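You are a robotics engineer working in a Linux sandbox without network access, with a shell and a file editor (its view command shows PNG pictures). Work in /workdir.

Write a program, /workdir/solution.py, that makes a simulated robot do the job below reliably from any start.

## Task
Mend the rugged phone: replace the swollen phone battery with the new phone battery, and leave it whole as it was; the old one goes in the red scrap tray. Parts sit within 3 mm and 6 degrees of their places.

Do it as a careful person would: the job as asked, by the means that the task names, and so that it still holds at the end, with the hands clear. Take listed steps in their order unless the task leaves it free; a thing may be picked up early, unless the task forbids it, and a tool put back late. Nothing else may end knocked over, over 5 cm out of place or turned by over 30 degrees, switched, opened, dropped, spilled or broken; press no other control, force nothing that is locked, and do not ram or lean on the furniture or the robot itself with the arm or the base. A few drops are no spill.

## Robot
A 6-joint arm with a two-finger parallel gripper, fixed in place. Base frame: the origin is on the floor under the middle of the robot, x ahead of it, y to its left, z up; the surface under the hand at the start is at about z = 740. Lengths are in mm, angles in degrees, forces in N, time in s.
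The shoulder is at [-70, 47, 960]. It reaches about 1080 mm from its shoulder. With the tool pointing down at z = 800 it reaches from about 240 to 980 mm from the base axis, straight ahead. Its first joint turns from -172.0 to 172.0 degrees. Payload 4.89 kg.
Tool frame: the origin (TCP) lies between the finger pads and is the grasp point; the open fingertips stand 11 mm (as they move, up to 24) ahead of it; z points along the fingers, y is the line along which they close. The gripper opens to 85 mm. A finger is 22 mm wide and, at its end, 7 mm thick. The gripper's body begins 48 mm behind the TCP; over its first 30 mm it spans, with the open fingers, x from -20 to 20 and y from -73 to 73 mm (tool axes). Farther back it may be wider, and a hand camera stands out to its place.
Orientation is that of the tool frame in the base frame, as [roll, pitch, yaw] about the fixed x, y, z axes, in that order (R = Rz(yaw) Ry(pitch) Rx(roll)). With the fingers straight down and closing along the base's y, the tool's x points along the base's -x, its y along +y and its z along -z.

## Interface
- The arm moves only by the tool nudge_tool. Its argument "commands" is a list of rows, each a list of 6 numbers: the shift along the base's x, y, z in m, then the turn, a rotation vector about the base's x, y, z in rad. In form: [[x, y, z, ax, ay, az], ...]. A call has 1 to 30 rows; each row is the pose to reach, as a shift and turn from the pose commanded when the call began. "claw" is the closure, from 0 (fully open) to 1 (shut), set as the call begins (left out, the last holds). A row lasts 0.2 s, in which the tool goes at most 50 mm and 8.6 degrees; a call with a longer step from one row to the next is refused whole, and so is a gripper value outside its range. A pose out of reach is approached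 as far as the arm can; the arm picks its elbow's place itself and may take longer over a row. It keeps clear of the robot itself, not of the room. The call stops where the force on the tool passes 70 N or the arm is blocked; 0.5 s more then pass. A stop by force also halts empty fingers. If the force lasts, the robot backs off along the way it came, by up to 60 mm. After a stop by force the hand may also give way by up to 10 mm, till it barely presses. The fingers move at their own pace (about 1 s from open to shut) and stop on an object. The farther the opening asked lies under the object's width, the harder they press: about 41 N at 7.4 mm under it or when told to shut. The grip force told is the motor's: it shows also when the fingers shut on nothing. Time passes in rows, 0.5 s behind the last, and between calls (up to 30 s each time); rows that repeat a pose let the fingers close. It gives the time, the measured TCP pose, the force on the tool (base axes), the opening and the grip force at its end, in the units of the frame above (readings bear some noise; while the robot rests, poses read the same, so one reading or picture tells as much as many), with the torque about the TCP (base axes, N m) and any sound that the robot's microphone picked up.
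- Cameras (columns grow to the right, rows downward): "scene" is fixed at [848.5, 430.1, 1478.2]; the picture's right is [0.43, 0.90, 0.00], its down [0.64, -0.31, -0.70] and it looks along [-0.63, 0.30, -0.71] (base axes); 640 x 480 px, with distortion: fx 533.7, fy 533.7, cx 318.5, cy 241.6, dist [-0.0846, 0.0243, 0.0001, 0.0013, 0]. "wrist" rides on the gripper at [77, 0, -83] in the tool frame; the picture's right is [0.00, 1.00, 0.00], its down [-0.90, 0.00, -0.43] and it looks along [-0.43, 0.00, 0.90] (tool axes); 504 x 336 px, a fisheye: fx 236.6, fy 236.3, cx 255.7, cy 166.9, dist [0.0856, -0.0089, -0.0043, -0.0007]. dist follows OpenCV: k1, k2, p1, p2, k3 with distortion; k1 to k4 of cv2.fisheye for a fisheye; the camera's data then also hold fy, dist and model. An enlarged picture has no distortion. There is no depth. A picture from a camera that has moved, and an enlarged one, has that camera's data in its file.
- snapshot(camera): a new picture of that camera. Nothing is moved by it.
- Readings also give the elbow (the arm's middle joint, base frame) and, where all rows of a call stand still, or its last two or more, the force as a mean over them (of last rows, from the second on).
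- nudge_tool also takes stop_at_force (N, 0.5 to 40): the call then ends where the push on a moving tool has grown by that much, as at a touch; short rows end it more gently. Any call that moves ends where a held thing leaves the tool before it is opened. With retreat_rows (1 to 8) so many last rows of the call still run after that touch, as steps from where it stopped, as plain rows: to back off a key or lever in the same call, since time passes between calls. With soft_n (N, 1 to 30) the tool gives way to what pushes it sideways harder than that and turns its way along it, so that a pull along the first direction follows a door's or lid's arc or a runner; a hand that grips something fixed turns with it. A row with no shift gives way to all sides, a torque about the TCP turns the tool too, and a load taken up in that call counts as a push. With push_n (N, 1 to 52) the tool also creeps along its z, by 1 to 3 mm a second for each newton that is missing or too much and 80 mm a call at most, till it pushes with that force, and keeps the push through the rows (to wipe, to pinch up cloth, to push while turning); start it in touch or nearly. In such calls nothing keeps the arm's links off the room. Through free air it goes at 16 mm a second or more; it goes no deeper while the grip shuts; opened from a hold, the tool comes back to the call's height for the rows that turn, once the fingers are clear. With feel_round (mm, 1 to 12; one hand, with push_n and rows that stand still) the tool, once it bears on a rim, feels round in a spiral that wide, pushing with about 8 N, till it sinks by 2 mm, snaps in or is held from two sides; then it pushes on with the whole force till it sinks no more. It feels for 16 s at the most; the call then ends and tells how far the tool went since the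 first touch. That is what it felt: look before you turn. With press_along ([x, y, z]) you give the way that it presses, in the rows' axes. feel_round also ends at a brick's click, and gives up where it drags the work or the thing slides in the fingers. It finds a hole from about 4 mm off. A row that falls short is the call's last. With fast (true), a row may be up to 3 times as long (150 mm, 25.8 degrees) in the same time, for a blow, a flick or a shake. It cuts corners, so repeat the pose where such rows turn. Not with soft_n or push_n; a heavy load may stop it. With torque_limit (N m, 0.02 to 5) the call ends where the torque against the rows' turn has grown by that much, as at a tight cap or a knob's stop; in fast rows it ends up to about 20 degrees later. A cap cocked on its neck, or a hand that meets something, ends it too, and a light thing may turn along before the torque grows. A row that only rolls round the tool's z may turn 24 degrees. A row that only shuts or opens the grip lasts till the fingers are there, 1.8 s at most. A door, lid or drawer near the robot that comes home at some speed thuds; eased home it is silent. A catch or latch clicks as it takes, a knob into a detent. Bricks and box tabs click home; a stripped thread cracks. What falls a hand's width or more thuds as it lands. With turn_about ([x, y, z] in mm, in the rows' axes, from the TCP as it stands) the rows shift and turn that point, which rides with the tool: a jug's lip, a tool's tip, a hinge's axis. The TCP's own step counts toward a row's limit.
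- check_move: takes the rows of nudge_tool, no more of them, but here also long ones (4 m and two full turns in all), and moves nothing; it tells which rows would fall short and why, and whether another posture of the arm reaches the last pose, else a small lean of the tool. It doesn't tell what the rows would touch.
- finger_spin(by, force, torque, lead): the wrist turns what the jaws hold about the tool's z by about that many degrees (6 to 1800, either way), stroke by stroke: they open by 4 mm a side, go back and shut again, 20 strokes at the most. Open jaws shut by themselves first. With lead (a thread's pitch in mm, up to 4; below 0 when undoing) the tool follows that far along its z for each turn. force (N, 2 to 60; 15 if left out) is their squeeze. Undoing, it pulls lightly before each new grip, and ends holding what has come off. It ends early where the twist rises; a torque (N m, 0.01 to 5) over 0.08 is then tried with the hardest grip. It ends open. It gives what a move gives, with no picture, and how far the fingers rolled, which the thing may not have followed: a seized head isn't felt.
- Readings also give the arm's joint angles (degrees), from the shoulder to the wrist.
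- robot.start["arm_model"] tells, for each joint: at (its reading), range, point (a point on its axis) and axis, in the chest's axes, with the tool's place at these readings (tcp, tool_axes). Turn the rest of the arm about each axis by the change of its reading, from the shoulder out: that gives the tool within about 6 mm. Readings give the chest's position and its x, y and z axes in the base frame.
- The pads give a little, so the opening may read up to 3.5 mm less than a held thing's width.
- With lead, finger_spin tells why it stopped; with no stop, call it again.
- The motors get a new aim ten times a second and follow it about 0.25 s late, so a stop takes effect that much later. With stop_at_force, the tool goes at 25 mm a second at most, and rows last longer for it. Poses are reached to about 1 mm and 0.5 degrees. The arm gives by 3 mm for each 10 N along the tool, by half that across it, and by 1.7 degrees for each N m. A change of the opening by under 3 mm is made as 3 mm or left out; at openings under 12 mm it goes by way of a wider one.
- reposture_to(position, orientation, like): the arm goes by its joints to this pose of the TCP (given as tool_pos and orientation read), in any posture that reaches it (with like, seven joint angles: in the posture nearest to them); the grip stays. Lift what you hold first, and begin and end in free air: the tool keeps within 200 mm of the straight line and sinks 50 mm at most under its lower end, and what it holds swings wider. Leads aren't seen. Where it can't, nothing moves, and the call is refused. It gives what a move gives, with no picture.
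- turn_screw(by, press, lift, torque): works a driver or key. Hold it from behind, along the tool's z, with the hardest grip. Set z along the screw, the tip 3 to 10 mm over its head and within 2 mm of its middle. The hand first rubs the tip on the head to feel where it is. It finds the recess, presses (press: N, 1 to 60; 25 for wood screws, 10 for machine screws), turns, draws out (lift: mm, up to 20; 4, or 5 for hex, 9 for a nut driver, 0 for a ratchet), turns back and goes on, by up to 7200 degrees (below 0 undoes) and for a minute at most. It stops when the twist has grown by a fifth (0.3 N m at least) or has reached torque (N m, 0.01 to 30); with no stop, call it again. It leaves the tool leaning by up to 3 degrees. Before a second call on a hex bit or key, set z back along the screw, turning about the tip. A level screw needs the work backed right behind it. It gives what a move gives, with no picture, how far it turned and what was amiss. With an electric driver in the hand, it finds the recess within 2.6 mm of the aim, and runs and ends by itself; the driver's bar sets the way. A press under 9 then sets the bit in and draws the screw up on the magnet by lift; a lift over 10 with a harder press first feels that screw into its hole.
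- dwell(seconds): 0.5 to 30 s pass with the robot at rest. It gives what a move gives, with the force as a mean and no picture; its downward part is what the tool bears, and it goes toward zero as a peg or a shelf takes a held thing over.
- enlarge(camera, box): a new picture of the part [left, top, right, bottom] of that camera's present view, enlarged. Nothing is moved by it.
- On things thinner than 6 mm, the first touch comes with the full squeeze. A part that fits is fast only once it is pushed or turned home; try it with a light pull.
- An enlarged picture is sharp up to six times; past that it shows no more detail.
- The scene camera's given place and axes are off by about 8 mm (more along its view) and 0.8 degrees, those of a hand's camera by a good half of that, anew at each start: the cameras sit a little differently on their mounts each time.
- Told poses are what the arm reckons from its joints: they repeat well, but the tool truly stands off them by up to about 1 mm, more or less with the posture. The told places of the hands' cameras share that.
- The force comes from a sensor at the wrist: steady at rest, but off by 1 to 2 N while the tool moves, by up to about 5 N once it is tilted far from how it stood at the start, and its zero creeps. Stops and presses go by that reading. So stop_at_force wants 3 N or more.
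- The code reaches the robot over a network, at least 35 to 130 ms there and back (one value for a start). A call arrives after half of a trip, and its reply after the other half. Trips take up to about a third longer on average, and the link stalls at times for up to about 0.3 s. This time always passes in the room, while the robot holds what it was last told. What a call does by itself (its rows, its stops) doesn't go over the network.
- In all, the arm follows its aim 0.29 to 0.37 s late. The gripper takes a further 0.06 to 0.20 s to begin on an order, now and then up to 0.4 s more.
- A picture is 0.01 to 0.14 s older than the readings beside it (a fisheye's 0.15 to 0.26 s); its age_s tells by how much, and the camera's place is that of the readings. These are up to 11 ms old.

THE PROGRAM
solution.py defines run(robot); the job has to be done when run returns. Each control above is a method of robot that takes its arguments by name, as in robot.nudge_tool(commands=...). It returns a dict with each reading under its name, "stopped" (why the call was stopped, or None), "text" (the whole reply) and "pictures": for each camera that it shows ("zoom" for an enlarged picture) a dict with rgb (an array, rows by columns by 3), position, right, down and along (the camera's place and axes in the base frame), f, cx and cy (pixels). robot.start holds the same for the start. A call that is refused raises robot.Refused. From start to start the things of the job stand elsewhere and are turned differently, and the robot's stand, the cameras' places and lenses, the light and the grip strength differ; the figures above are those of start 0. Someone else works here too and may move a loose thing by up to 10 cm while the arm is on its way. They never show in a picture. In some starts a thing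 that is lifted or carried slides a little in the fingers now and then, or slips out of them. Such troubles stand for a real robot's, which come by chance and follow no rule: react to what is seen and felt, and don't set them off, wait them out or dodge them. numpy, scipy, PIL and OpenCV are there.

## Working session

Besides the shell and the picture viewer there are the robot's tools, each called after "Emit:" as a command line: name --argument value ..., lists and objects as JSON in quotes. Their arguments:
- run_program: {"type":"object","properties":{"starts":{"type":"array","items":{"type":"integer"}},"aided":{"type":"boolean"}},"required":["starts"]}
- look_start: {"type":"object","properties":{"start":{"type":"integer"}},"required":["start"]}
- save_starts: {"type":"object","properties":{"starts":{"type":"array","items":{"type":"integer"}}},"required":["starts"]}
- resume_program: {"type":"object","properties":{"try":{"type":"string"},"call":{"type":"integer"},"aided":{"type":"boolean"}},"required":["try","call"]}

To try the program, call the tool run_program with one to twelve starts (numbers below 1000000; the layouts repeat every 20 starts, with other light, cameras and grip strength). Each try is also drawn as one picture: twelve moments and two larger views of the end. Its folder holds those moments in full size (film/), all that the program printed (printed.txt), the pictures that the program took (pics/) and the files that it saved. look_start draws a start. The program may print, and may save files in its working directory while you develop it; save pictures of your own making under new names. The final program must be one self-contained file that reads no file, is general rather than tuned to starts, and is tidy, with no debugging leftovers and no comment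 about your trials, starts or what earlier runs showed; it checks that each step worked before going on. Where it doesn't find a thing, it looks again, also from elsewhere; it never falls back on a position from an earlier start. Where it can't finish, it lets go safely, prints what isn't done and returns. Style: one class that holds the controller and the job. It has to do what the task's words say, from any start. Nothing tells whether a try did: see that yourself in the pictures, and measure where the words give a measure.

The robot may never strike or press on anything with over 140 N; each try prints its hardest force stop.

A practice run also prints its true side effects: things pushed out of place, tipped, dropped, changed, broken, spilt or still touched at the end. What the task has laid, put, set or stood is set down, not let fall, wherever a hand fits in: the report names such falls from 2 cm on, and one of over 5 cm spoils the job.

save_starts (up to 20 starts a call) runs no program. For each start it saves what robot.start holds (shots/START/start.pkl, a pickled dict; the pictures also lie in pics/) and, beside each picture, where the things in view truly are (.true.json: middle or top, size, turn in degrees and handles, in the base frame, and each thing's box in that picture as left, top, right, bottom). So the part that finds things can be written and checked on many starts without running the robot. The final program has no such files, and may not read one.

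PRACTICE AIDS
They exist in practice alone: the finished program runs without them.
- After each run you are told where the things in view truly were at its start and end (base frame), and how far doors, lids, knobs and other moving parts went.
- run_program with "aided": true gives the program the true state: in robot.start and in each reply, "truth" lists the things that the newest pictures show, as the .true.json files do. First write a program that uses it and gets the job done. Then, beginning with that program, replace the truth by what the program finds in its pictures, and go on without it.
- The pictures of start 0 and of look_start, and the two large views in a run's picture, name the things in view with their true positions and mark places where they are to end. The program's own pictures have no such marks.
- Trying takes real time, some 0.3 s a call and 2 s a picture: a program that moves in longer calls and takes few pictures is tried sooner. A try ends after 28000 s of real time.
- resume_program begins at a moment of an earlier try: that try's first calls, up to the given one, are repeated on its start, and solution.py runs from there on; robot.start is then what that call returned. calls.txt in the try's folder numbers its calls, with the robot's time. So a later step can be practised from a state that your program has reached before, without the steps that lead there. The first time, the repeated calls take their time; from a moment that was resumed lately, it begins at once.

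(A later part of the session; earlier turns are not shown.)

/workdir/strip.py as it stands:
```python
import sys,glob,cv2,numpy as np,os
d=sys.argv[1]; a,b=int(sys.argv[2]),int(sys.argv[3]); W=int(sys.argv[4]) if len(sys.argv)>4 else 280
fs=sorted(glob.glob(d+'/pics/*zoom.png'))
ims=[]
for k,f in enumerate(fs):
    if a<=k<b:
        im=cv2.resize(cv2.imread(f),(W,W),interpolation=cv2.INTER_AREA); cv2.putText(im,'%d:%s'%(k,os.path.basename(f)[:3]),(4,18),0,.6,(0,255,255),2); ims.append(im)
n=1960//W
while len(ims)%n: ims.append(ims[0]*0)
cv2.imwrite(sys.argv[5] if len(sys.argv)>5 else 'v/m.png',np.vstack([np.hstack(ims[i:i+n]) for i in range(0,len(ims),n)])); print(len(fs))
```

View /workdir/v/m.png

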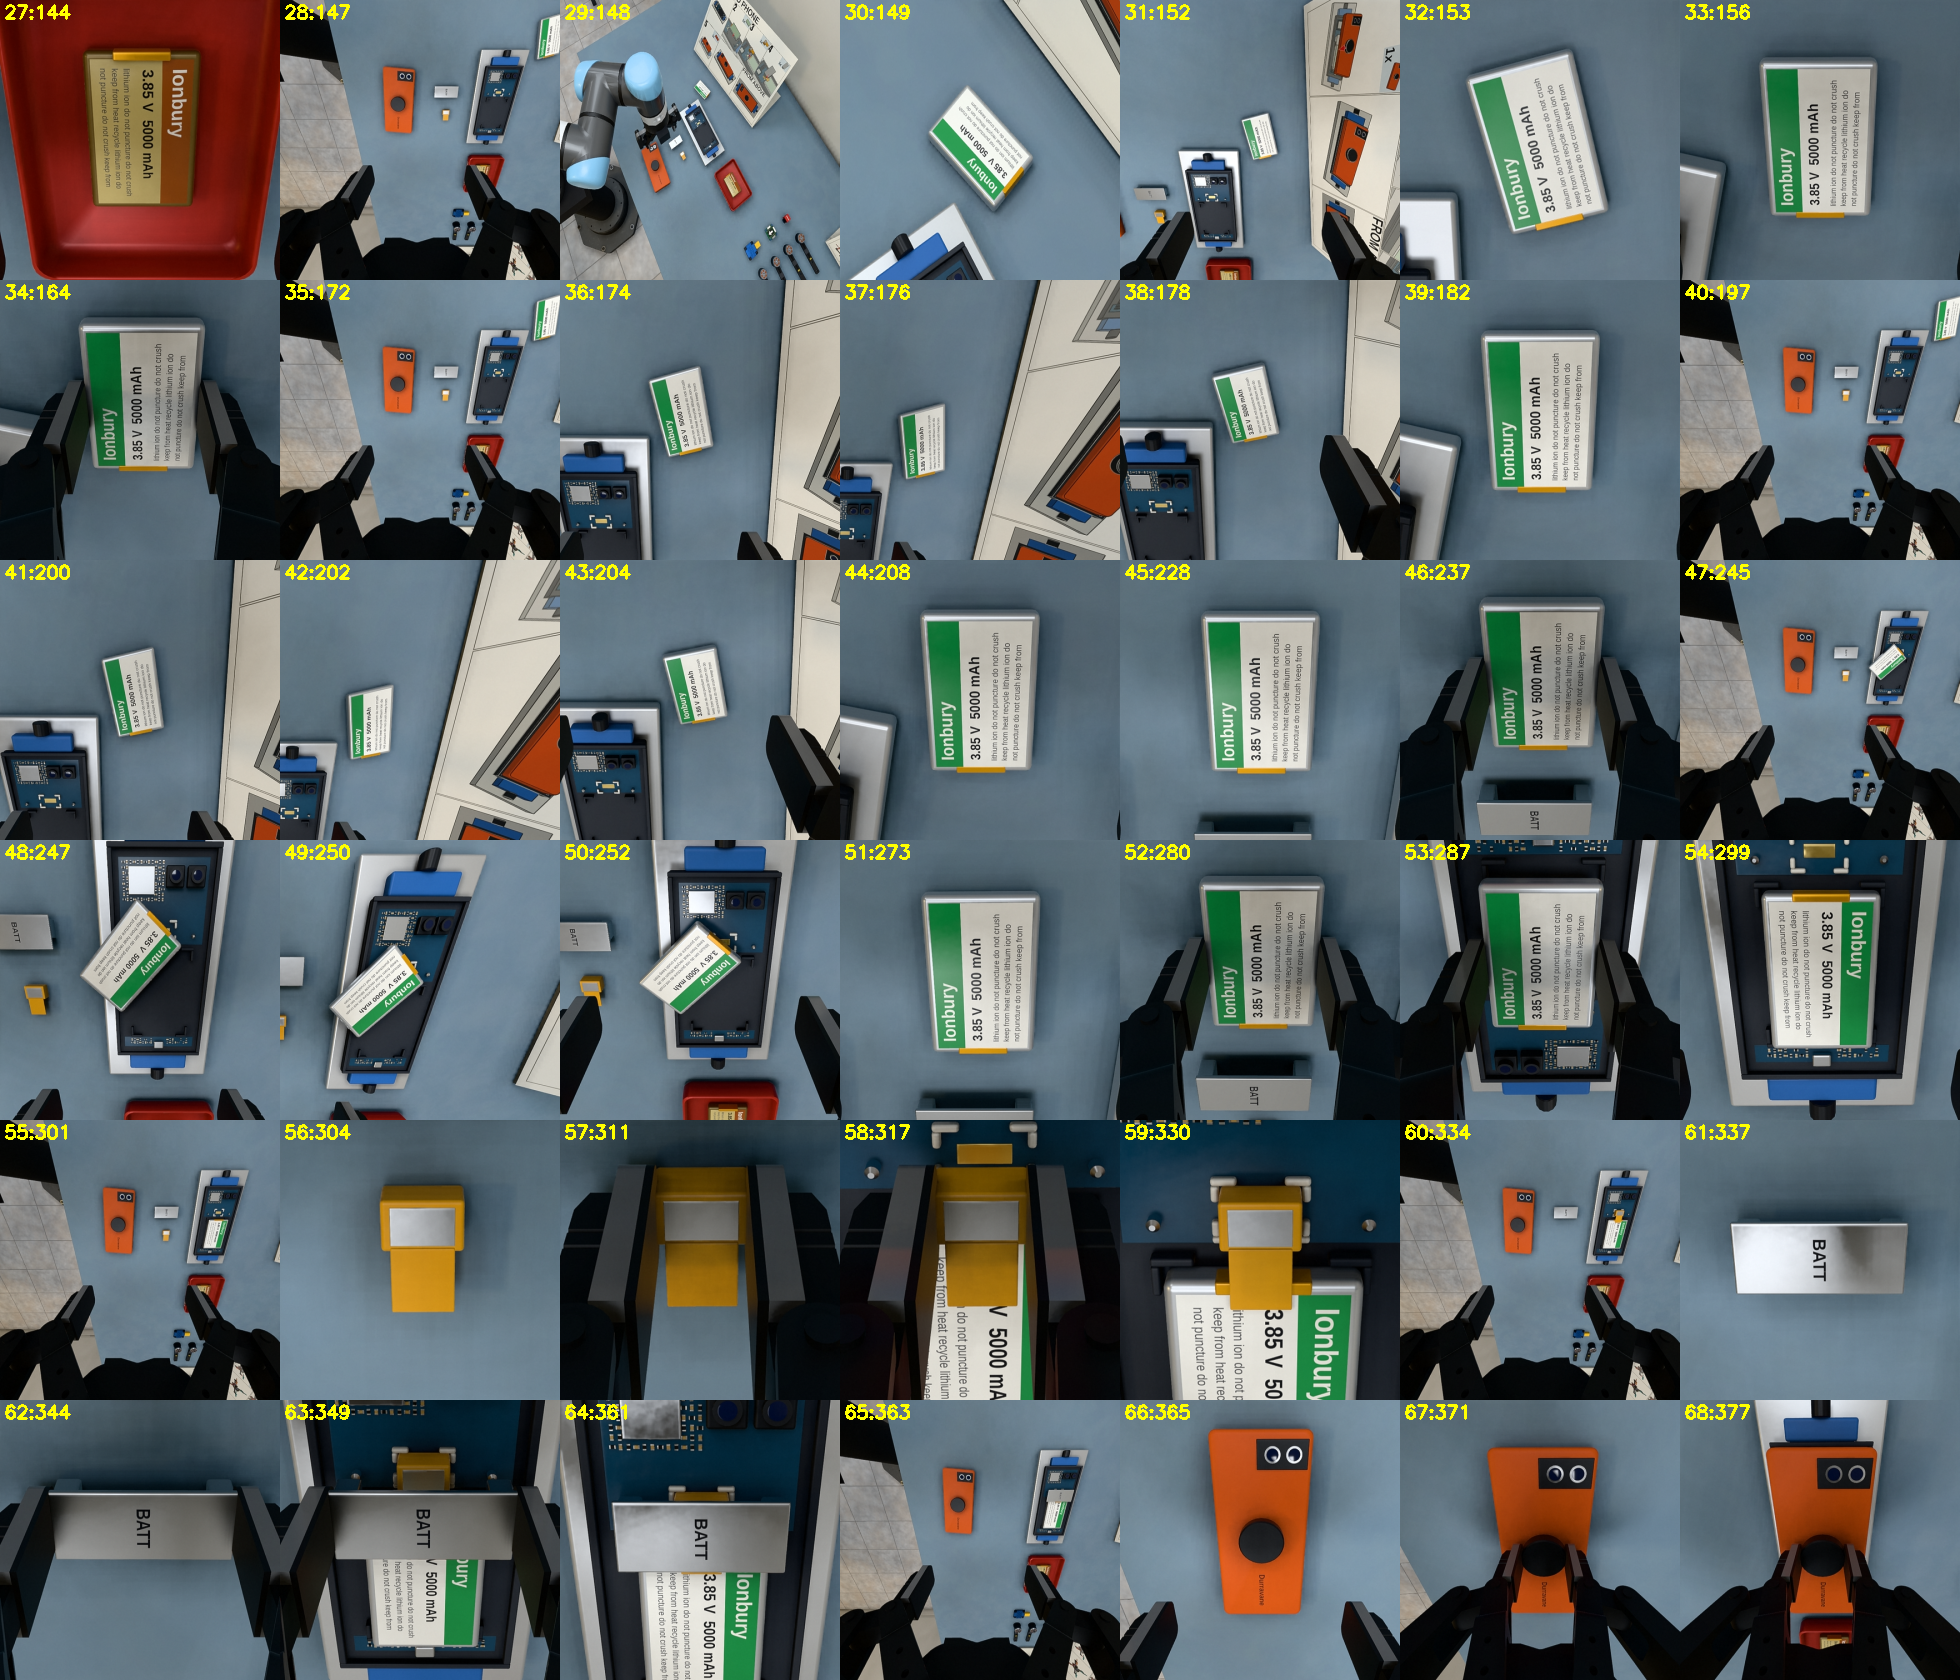

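View /workdir/v/m2.png

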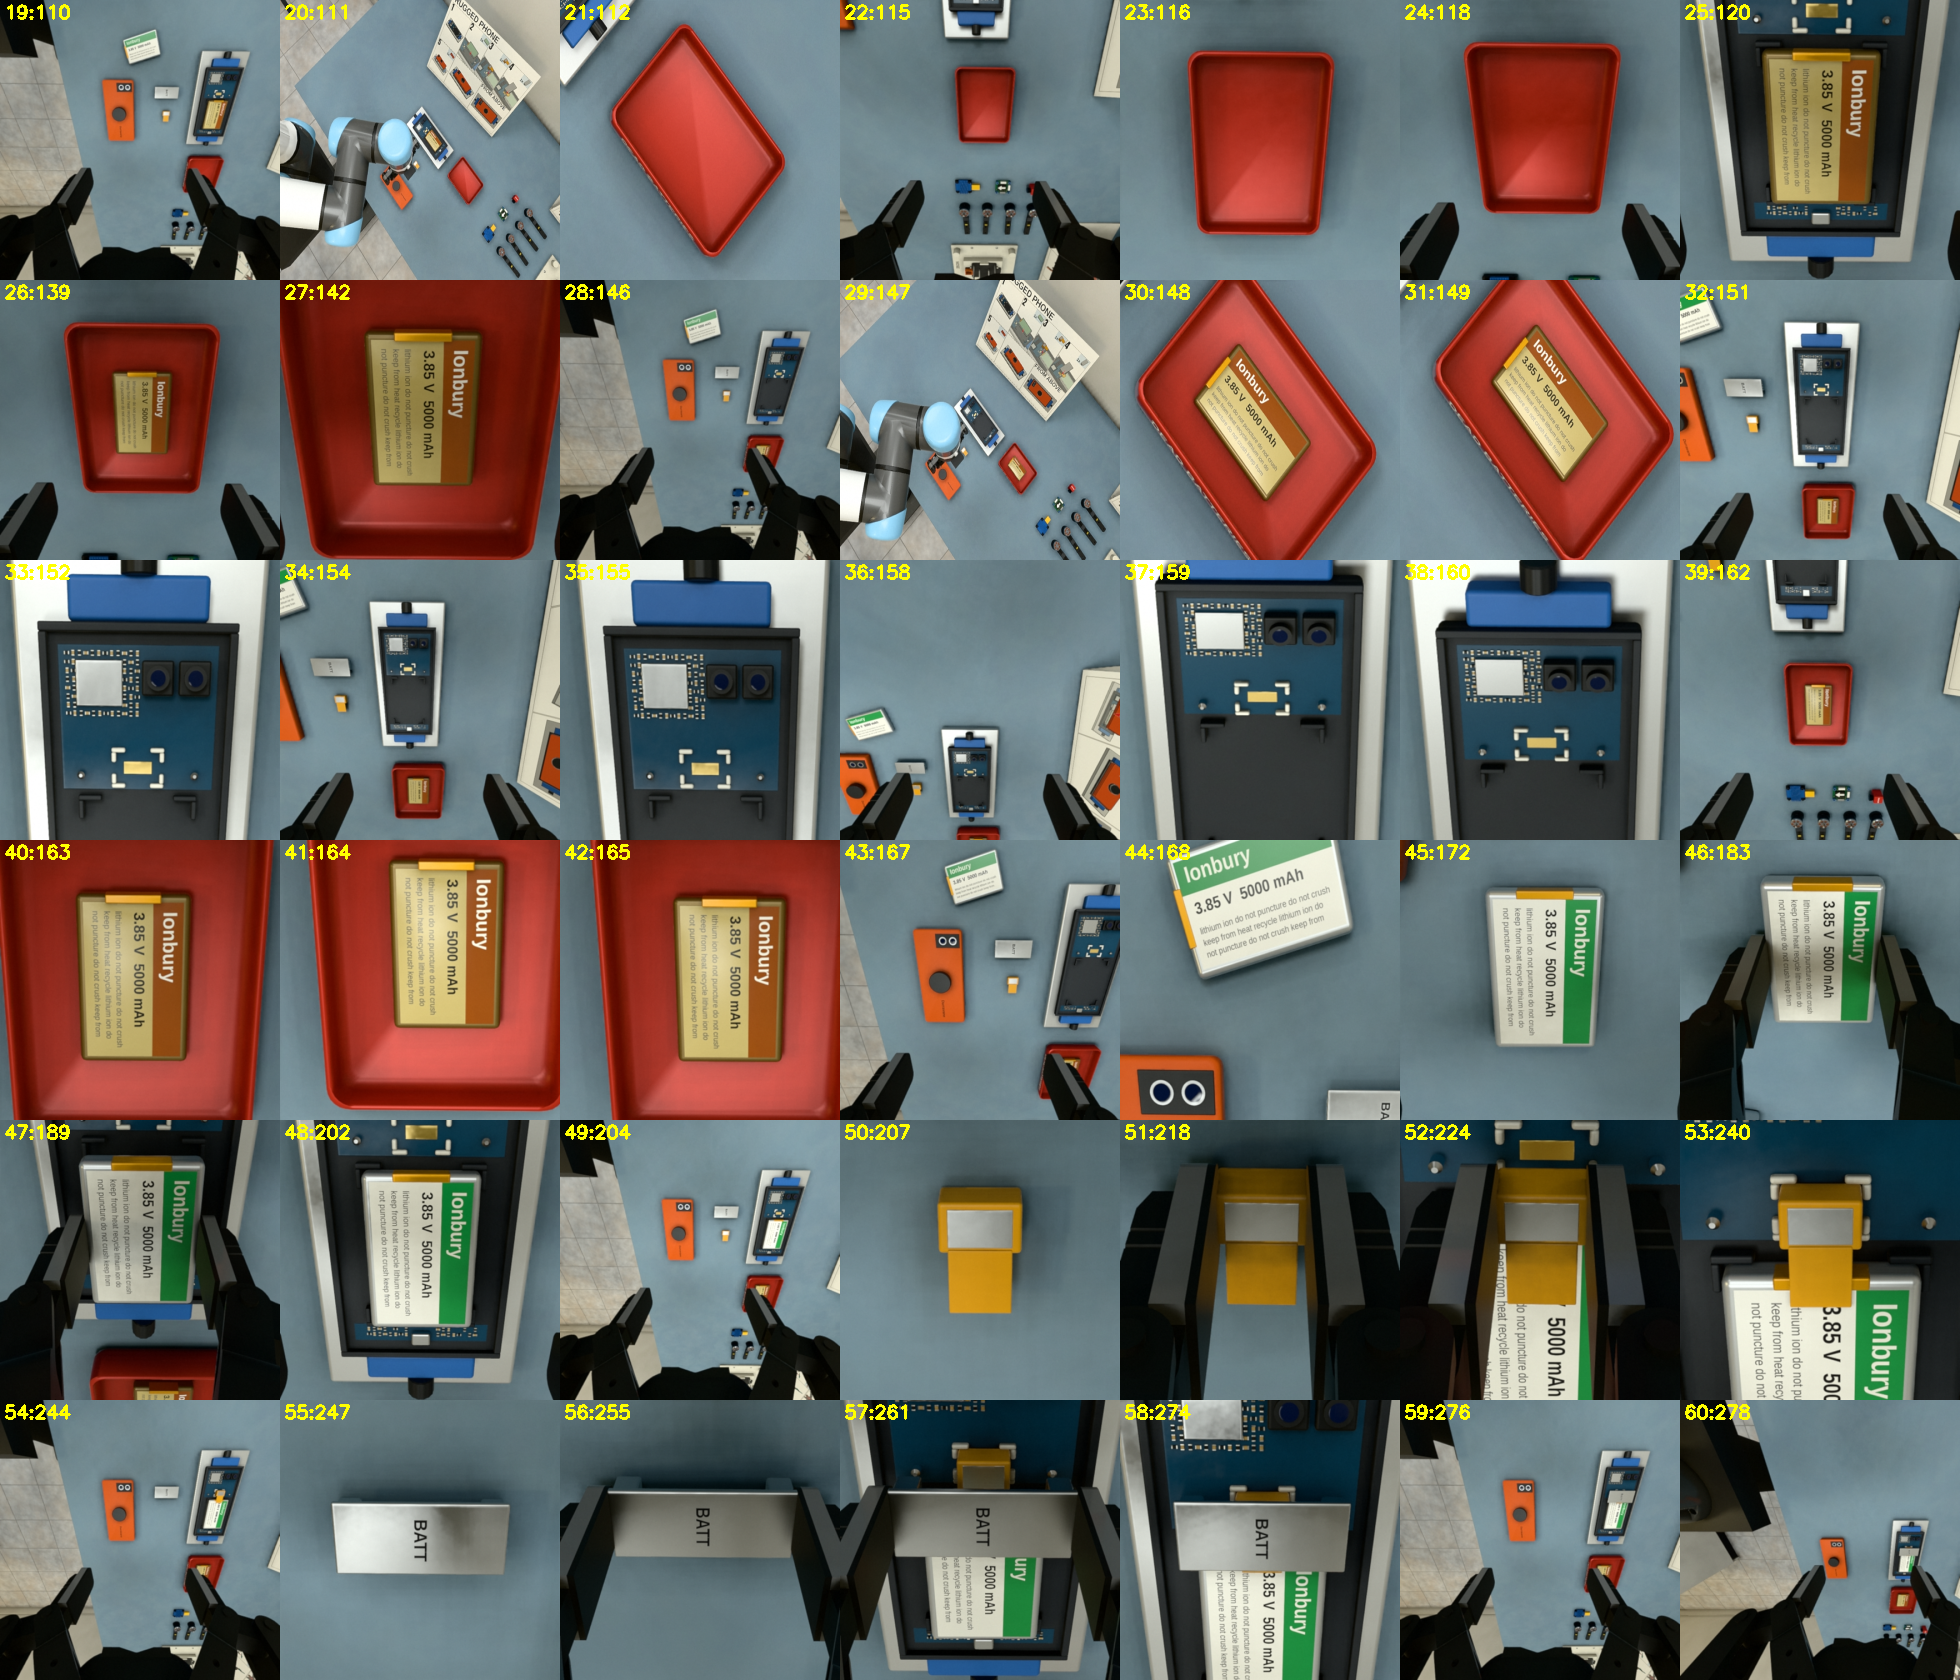

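View /workdir/v/m3.png

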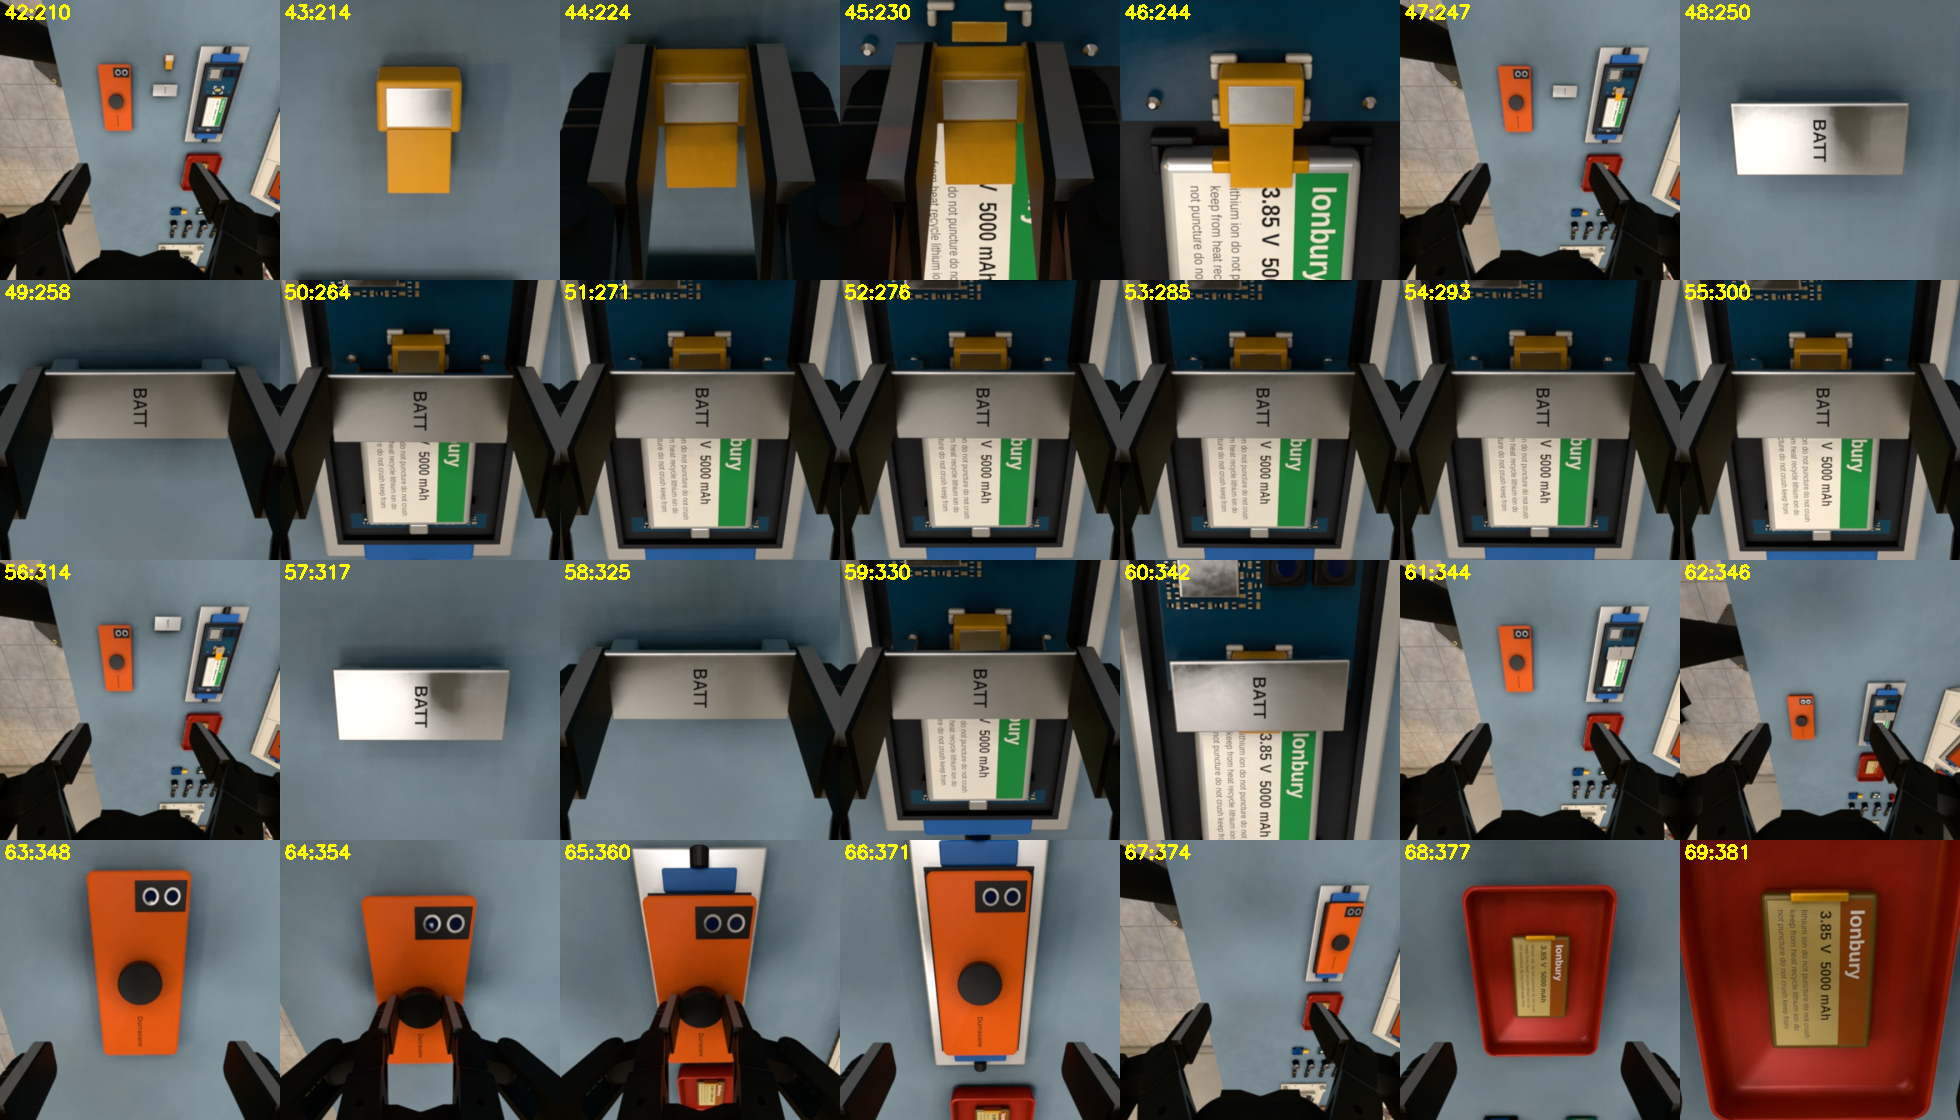

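```bash
cd /workdir && python3 strip.py runs/026_start208 59 73 390 v/m2.png; tail -22 runs/026_start208/calls.txt
```

```text
71
262 351.1 s nudge_tool
263 352.7 s nudge_tool
264 354.0 s nudge_tool
265 355.7 s nudge_tool
266 357.6 s nudge_tool
267 358.8 s nudge_tool
268 358.9 s enlarge
269 361.2 s nudge_tool
270 361.3 s enlarge
271 364.2 s nudge_tool
272 364.3 s enlarge
273 365.2 s nudge_tool
274 366.4 s nudge_tool
275 366.5 s enlarge
276 367.4 s nudge_tool
277 369.3 s nudge_tool
278 369.4 s enlarge
279 369.7 s enlarge
280 371.3 s nudge_tool
281 372.5 s nudge_tool
282 372.6 s enlarge
283 373.9 s nudge_tool
```

View /workdir/v/m2.png

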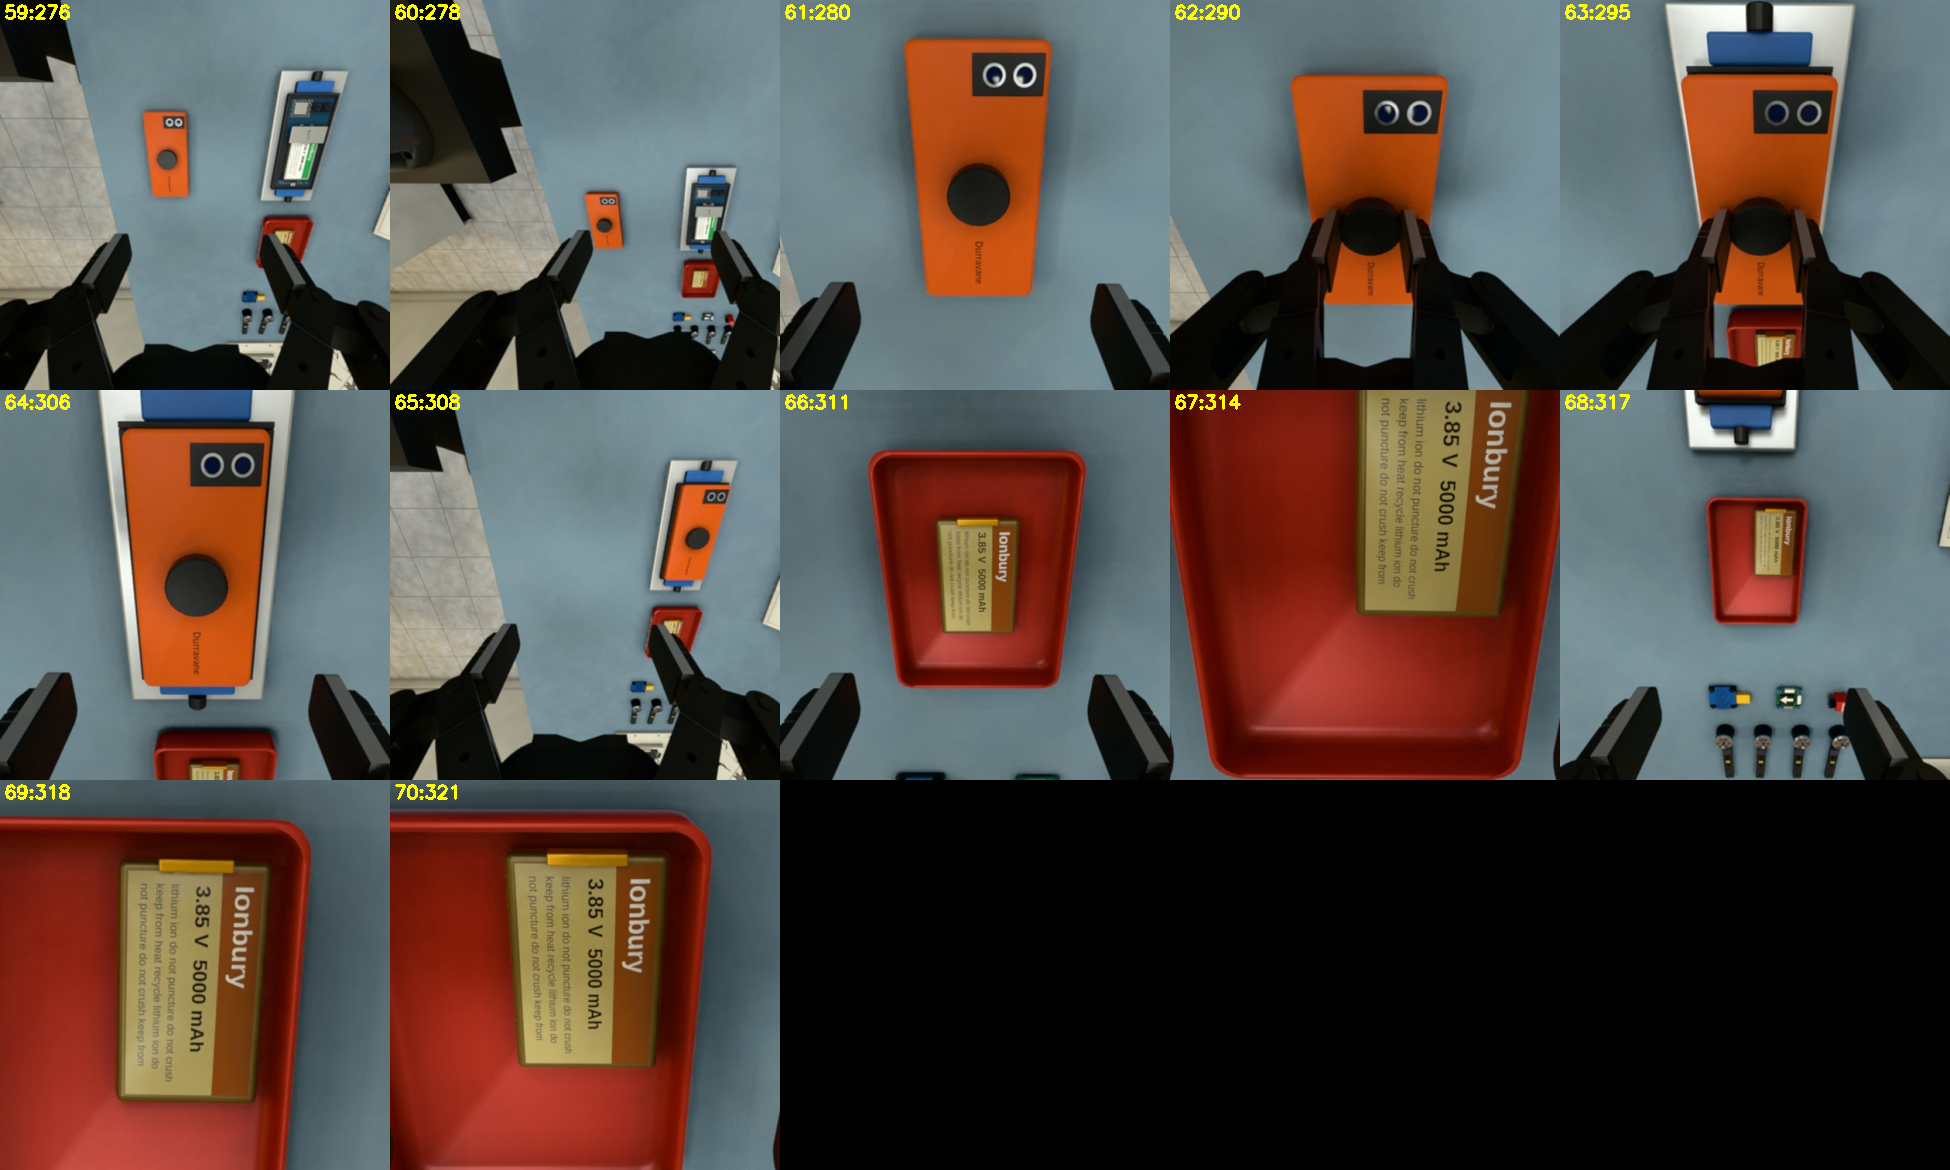

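```bash
cd /workdir && ls && wc -l src/*.py solution.py && cat src/shapes.py
```

```text
__pycache__
ba.py
build.py
clean_v5.py
dev.py
dl12.npy
dv.py
e1.py
e2.py
e3.py
e4.py
e5.py
e6.py
keep146
lib.py
mkset.py
mont.py
pics
rep.py
runs
rv.py
shieldset.pkl
shots
show.py
solution.py
src
src_v1
src_v2
src_v3
src_v4
src_v5
st.py
st2.py
start0
strip.py
t1.py
t10.py
t11.py
t12.py
t13.py
t14.py
t15.py
t16.py
t17.py
t2.py
t20.py
t21.py
t22.py
t23.py
t3.py
t4.py
t5.py
t6.py
t7.py
t8.py
t9.py
tune.py
v
vt.py
    73 src/debug.py
    24 src/drops.py
    18 src/inject.py
    19 src/inject2.py
   568 src/job.py
   206 src/shapes.py
   308 src/vision.py
   102 src/vision2.py
  1183 solution.py
  2501 total
# How far a fit may stray from its guess: x, y, z and the turns about them.
LYING = (5, 5, 0.15, 0.1, 0.1, 5)
ROUGHLY = (15, 15, 10, 1, 1, 8)
ANYHOW = (10, 10, 10, 15, 15, 15)
HELD = (3, 2, 0.2, 0.2, 0.3, 4)
CARRIED = (0.3, 0.5, 0.5, 0.2, 1, 2)
SLID = (5, 0.5, 5, 0.2, 1, 2)
SURE = 0.6              # the score from which a fit is trusted
SLIDES = [(0, 0, -z) for z in np.arange(1, 8, 1.2)] + [(x, 0, 0) for x in np.arange(-6.5, 7)]

TABLE_GUESS = 740.0
PHONE_FLOOR = 22.0      # of the phone's inside, over the table
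TRAY_FLOOR = 4.0
CARRY_HEIGHT = 41.0     # of a carried part's underside, over the table
FINGERS_DOWN = pose(turn=(0, 180, 0))


class Setback(Exception):
    """A step didn't work and is worth another try."""


class Failure(Exception):
    """The job can't be finished."""


def describe(name, blocks, marks=None, **traits):
    """A thing made of blocks, with its origin on its underside.

    marks      the edges that show from above when it lies flat
    hull       the edges that show from any side
    shows      whether it is looked for from a direction with this z
    tint       points that have its telling colour, and that colour
    lettering  the strokes that are printed on it
    seat       its x in the phone
    grip       the x at which it is taken for fitting, and the fingertips' height
    holds      the ways to pinch it, the best first
    rests      the directions that may point up when it is put down, the best first
    parking    about where on the bench it is put down
    """
    corners = np.vstack([grid(block[:2], block[2:4], block[4:]) for block in blocks])
    low, high = corners.min(0), corners.max(0)
    traits = {"snaps": False, "shows": lambda z: z > 0.7, "lettering": None, "tint": None, "rests": [UP],
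              "parking": (-25, -115), **traits}
    return SimpleNamespace(name=name, blocks=blocks, marks=marks, corners=corners, low=low, high=high, height=high[2],
                           middle=(low + high) / 2, extent=np.hypot(*(high - low)[:2]) / 2, **traits)


def hold(axis, block, cost=0.0, squeeze=85.0, tilts=(0, 180)):
    """A pinch along an axis: the pads should cover the block and are told to close `squeeze` under its width.
    It serves only for a part whose tilt lies between `tilts`."""
    low, high = np.array(block[::2], float), np.array(block[1::2], float)
    width = (high - low)[axis]
    return SimpleNamespace(axis=axis, width=width, patch=grid(*np.linspace(low, high, 6).T), cost=cost, tilts=tilts,
                           shut=max(width - squeeze, 0))


def walls(x, y, thickness, top):
    return [(-x, x, y - thickness, y, 0, top), (-x, x, -y, thickness - y, 0, top),
            (x - thickness, x, -y, y, 0, top), (-x, thickness - x, -y, y, 0, top)]


def cover():
    blocks = [(-78, 78, -36, 36, 0, 16), (-17.4, 17.4, -17.4, 17.4, 16, 27)]
    marks = shape(box(-74.6, 74.6, -32.6, 32.6, 12.55, WARM, 5, radius=3.4, corner=4),
                  box(-72, -52.1, -2.9, 32.9, 16, -WARM, 2.5), ring(0, 0, 15.95, 25.6, -WARM, 36, radius=1.4))
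    return describe("back cover", blocks, marks, hull=marks, seat=0, grip=(0, 17), snaps=True, parking=(0, -235),
                    holds=[hold(1, (-8, 8, -17.4, 17.4, 18, 26)), hold(0, (-17.4, 17.4, -8, 8, 18, 26), 0.5)])


def shield():
    blocks = [(-12.9, 12.9, -28.4, 28.4, 11, 12), (-10, 4, -28.3, -20.5, 0, 11.3), (-10, 4, 20.5, 28.3, 0, 11.3)]
    holes = moved(np.vstack([ring(-3, y, 2, 0, -LIGHT, 8) for y in (-24.5, 24.5)]), pose(turn=(180, 0, 0)))
    letters = [[(-7.1, -1.7), (-7.1, 1.7), (-5.2, 1.7), (-4.7, 0.9), (-5.3, 0), (-7.1, 0)],
               [(-5.3, 0), (-4.5, -0.9), (-5.1, -1.7), (-7.1, -1.7)],
               [(-3.2, -1.8), (-1.6, 1.8), (0, -1.8)], [(-2.6, -0.7), (-0.6, -0.7)],
               [(0.5, 1.7), (7.4, 1.7)], [(2, 1.7), (2, -1.8)], [(5.9, 1.7), (5.9, -1.8)]]
    return describe("connector shield", blocks, shape(box(-12.8, 12.8, -28.3, 28.3, 12, ANY, 1.5)),
                    hull=shape(holes, *(silhouette(block, ANY, 2, 0.5) for block in blocks), blocks=blocks),
                    shows=lambda z: abs(z) > 0.2, lettering=letters, seat=-21, grip=(-2, 5.5), snaps=True,
                    holds=[hold(1, (-9, 4, -28.35, 28.35, 2, 12)),
                           hold(0, (-12.9, 12.9, -8, 8, 7, 11), 1.5, tilts=(0, 70)),
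                           *(hold(0, (-10, 4, y - 3, y + 3, 1, 8), 2, tilts=(110, 180)) for y in (-24.5, 24.5))],
                    rests=[UP, unit(np.array([1, 0, 0.25]))])


def plug():
    blocks = [(-6, 6, -9, 9, 0, 9.4), (4, 21, -7, 7, 8.5, 9.5)]
    patch = box(-4.5, 4.5, -7, 7, 9.6, -WARM, 0.8)
    return describe("battery connector", blocks, shape(patch, box(6.5, 21, -7, 7, 9.5, WARM, 0.8, sides="SEN")),
                    hull=shape(patch[::2], silhouette(blocks[0], WARM, 1.2, 0.8), silhouette(blocks[1], WARM, 1.2, 0.5),
                               blocks=blocks),
                    shows=lambda z: True, tint=(grid((-3, 0, 3, 9, 13, 17), [0], [8]), 3 * WARM / 8),
                    seat=-27.1, grip=(-0.5, 4.7), snaps=True, rests=[UP, np.array([1.0, 0, 0])],
                    holds=[hold(1, (-5, 5, -9, 9, 1, 9)), hold(2, (-5, 5, -8, 8, 0, 9.6)),
                           hold(0, (-6, 6, -7, 7, 1, 7), 3, tilts=(140, 180)),
                           hold(0, (-6, 21, -6, 6, 5, 8.5), 18, squeeze=3.5, tilts=(0, 110))])


def battery(name, stripe, label_height):
    block = (-36, 36, -23, 23, 0, 9)
    marks = shape(box(-33, 33, 8, 20, label_height, stripe, 2.5),
                  box(-33, 33, -20, 8.5, label_height, LIGHT, 1.8, sides="E"),
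                  box(-36, -33.1, -10.9, 10.9, 9.1, WARM, 0.7, sides="SEN"))
    return describe(name, [block], marks, hull=shape(marks.edges, silhouette(block, ANY, 3, 3)),
                    tint=(grid(range(-28, 29, 4), [14], [8]), stripe), seat=23.2, grip=(0, 1.3),
                    holds=[hold(1, (-8, 8, -23, 23, 1.5, 4.5)), hold(0, (-36, 36, -8, 8, 1.5, 4.5), 0.7)])


COVER, SHIELD, PLUG = cover(), shield(), plug()
OLD_BATTERY, NEW_BATTERY = battery("swollen battery", -GREEN, 7.1), battery("new battery", GREEN, 9.1)
TRAY = describe("scrap tray", [(-70, 70, -52, 52, 0, TRAY_FLOOR)] + walls(70, 52, 4, 22),
                shape(box(-68.5, 68.5, -50.5, 50.5, 20.5, -GREEN, 4, radius=1.5, corner=12)))
JIG = describe("phone in its jig", [(-116, 116, -52, 52, 0, 12), (-112, -78, -28, 28, 0, 23), (78, 112, -28, 28, 0, 23),
                                    (-78, 78, -36, 36, 0, PHONE_FLOOR)] + walls(78, 36, 3, 26.5))
THINGS = [COVER, SHIELD, PLUG, OLD_BATTERY, NEW_BATTERY, TRAY, JIG]


def gap_to(thing, place, points):
    """How far points are from a thing's outline as seen from above; negative inside it."""
    local = apply(np.linalg.inv(place), points)
    return np.maximum(thing.low - local, local - thing.high)[..., :2].max(-1)


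def distance_to(thing, place, points):
    """How far points are from a thing's blocks; negative inside them."""
    local, blocks = apply(np.linalg.inv(place), points)[..., None, :], np.array(thing.blocks)
    return np.maximum(blocks[:, ::2] - local, local - blocks[:, 1::2]).max(-1).min(-1)


# ---------------------------------------------------------------------------------------------
# The hand. A grip is a part, the hold on it and its pose in the tool frame.
# ---------------------------------------------------------------------------------------------

# The outside of the gripper's body, the camera and the wrist, in the tool frame.
HAND = np.vstack([grid((-22, 22), (-73, -36, 0, 36, 73), (-48, -78)), grid((52, 77, 102), (-25, 0, 25), (-58, -108)),
                  grid((-55, 55), (-55, 55), (-150, -300))])
PLAY = 9.0              # by which the fingers open wider than a part
MOST_LEAN = 56.0


def closure(opening):
    return float(np.clip(1 - opening / 85, 0, 1))


def fingertip(opening):
    """How far the fingertips stand ahead of the TCP."""
    return float(np.interp(opening, [20, 28, 36.3, 46.5, 60.9, 70.5, 85.2], [24, 23.6, 23, 21.7, 18.7, 16.1, 11]))


@functools.cache
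def finger_points(width):
    """Points in the space that the fingers pass through as they close on `width`, in the tool frame."""
    x, out, back, side = grid(np.linspace(-11, 11, 7), (0, 0.5, 1), (0, 3, 7, 14, 30), (-1, 1)).T
    return np.column_stack([x, side * (width / 2 + 2.2 + out * (PLAY + 0.2 * back)), fingertip(width) - back])


def grip_on(part, pinch, tool, place):
    return SimpleNamespace(part=part, hold=pinch, in_hand=between(tool, place))


def grasps(part, place):
    """Yields the holds and tool poses with which the pads cover enough of a part, each with a cost."""
    for pinch, side in itertools.product(part.holds, (1, -1)):
        across, patch, tip = side * place[:3, pinch.axis], apply(place, pinch.patch), fingertip(pinch.width)
        if abs(across[2]) > 0.8 or not pinch.tilts[0] <= tilt_of(place) <= pinch.tilts[1]:
            continue
        down, steepest = unit(across * across[2] - UP), pose(patch.mean(0))
        steepest[:3, :3] = np.column_stack([np.cross(across, down), across, down])
        for lean, shift, depth in grid(np.linspace(-55, 55, 13), (-8, -4, 0, 4, 8), (-3, -1.5, 0, 1.5, 3, 4.5)):
            tool = steepest @ pose(turn=(0, lean, 0)) @ pose((shift, 0, depth - tip))
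            x, _, z = apply(np.linalg.inv(tool), patch).T
            covered = np.mean((np.abs(x) < 11.01) & (z < tip + 0.01))
            if covered > 0.3 and lean_of(tool) < MOST_LEAN:
                yield pinch, tool, pinch.cost + 3 * (1 - covered) + (lean_of(tool) / 50) ** 2 + abs(shift) / 20


def lean_of(tool):
    return tilt_of(tool @ FINGERS_DOWN)


def stances(grip, tool):
    """Yields the tool's orientations in which a gripped part may be put down, each with a cost. A part that
    is let go a little short of a rest tips onto it; at worst it is put down as it was found."""
    ups = [(tool[2, :3], 14)]
    for rank, rest in enumerate(grip.part.rests):
        up = grip.in_hand[:3, :3] @ rest
        turn = turn_of(swing(up, -UP))
        for short in {min(ease, np.linalg.norm(turn)) for ease in (0, 8, 16)}:
            ups.append((apply(pose(turn=short * unit(turn)), up), 7 * rank + short / 12))
    for up, cost in ups:
        stance = swing(apply(FINGERS_DOWN, up), UP) @ FINGERS_DOWN
        fall = lowest(stance @ grip.in_hand, grip.part.corners) - lowest(stance, finger_points(grip.hold.width))
        if lean_of(stance) < MOST_LEAN and fall < 7:
            yield stance, cost + max(fall, 0) / 3 + (lean_of(stance) / 50) ** 2


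def lowest(place, points):
    return apply(place, points)[:, 2].min()


def standing(grip, tool, spot):
    """The tool pose, turned as `tool`, at which the gripped part or a finger just stands on a spot."""
    x, y, _ = spot[:3, 3] - apply(tool @ grip.in_hand, grip.part.middle)
    bottom = min(lowest(tool @ grip.in_hand, grip.part.corners), lowest(tool, finger_points(grip.hold.width)))
    return level(x, y, spot[2, 3] - bottom) @ tool
```

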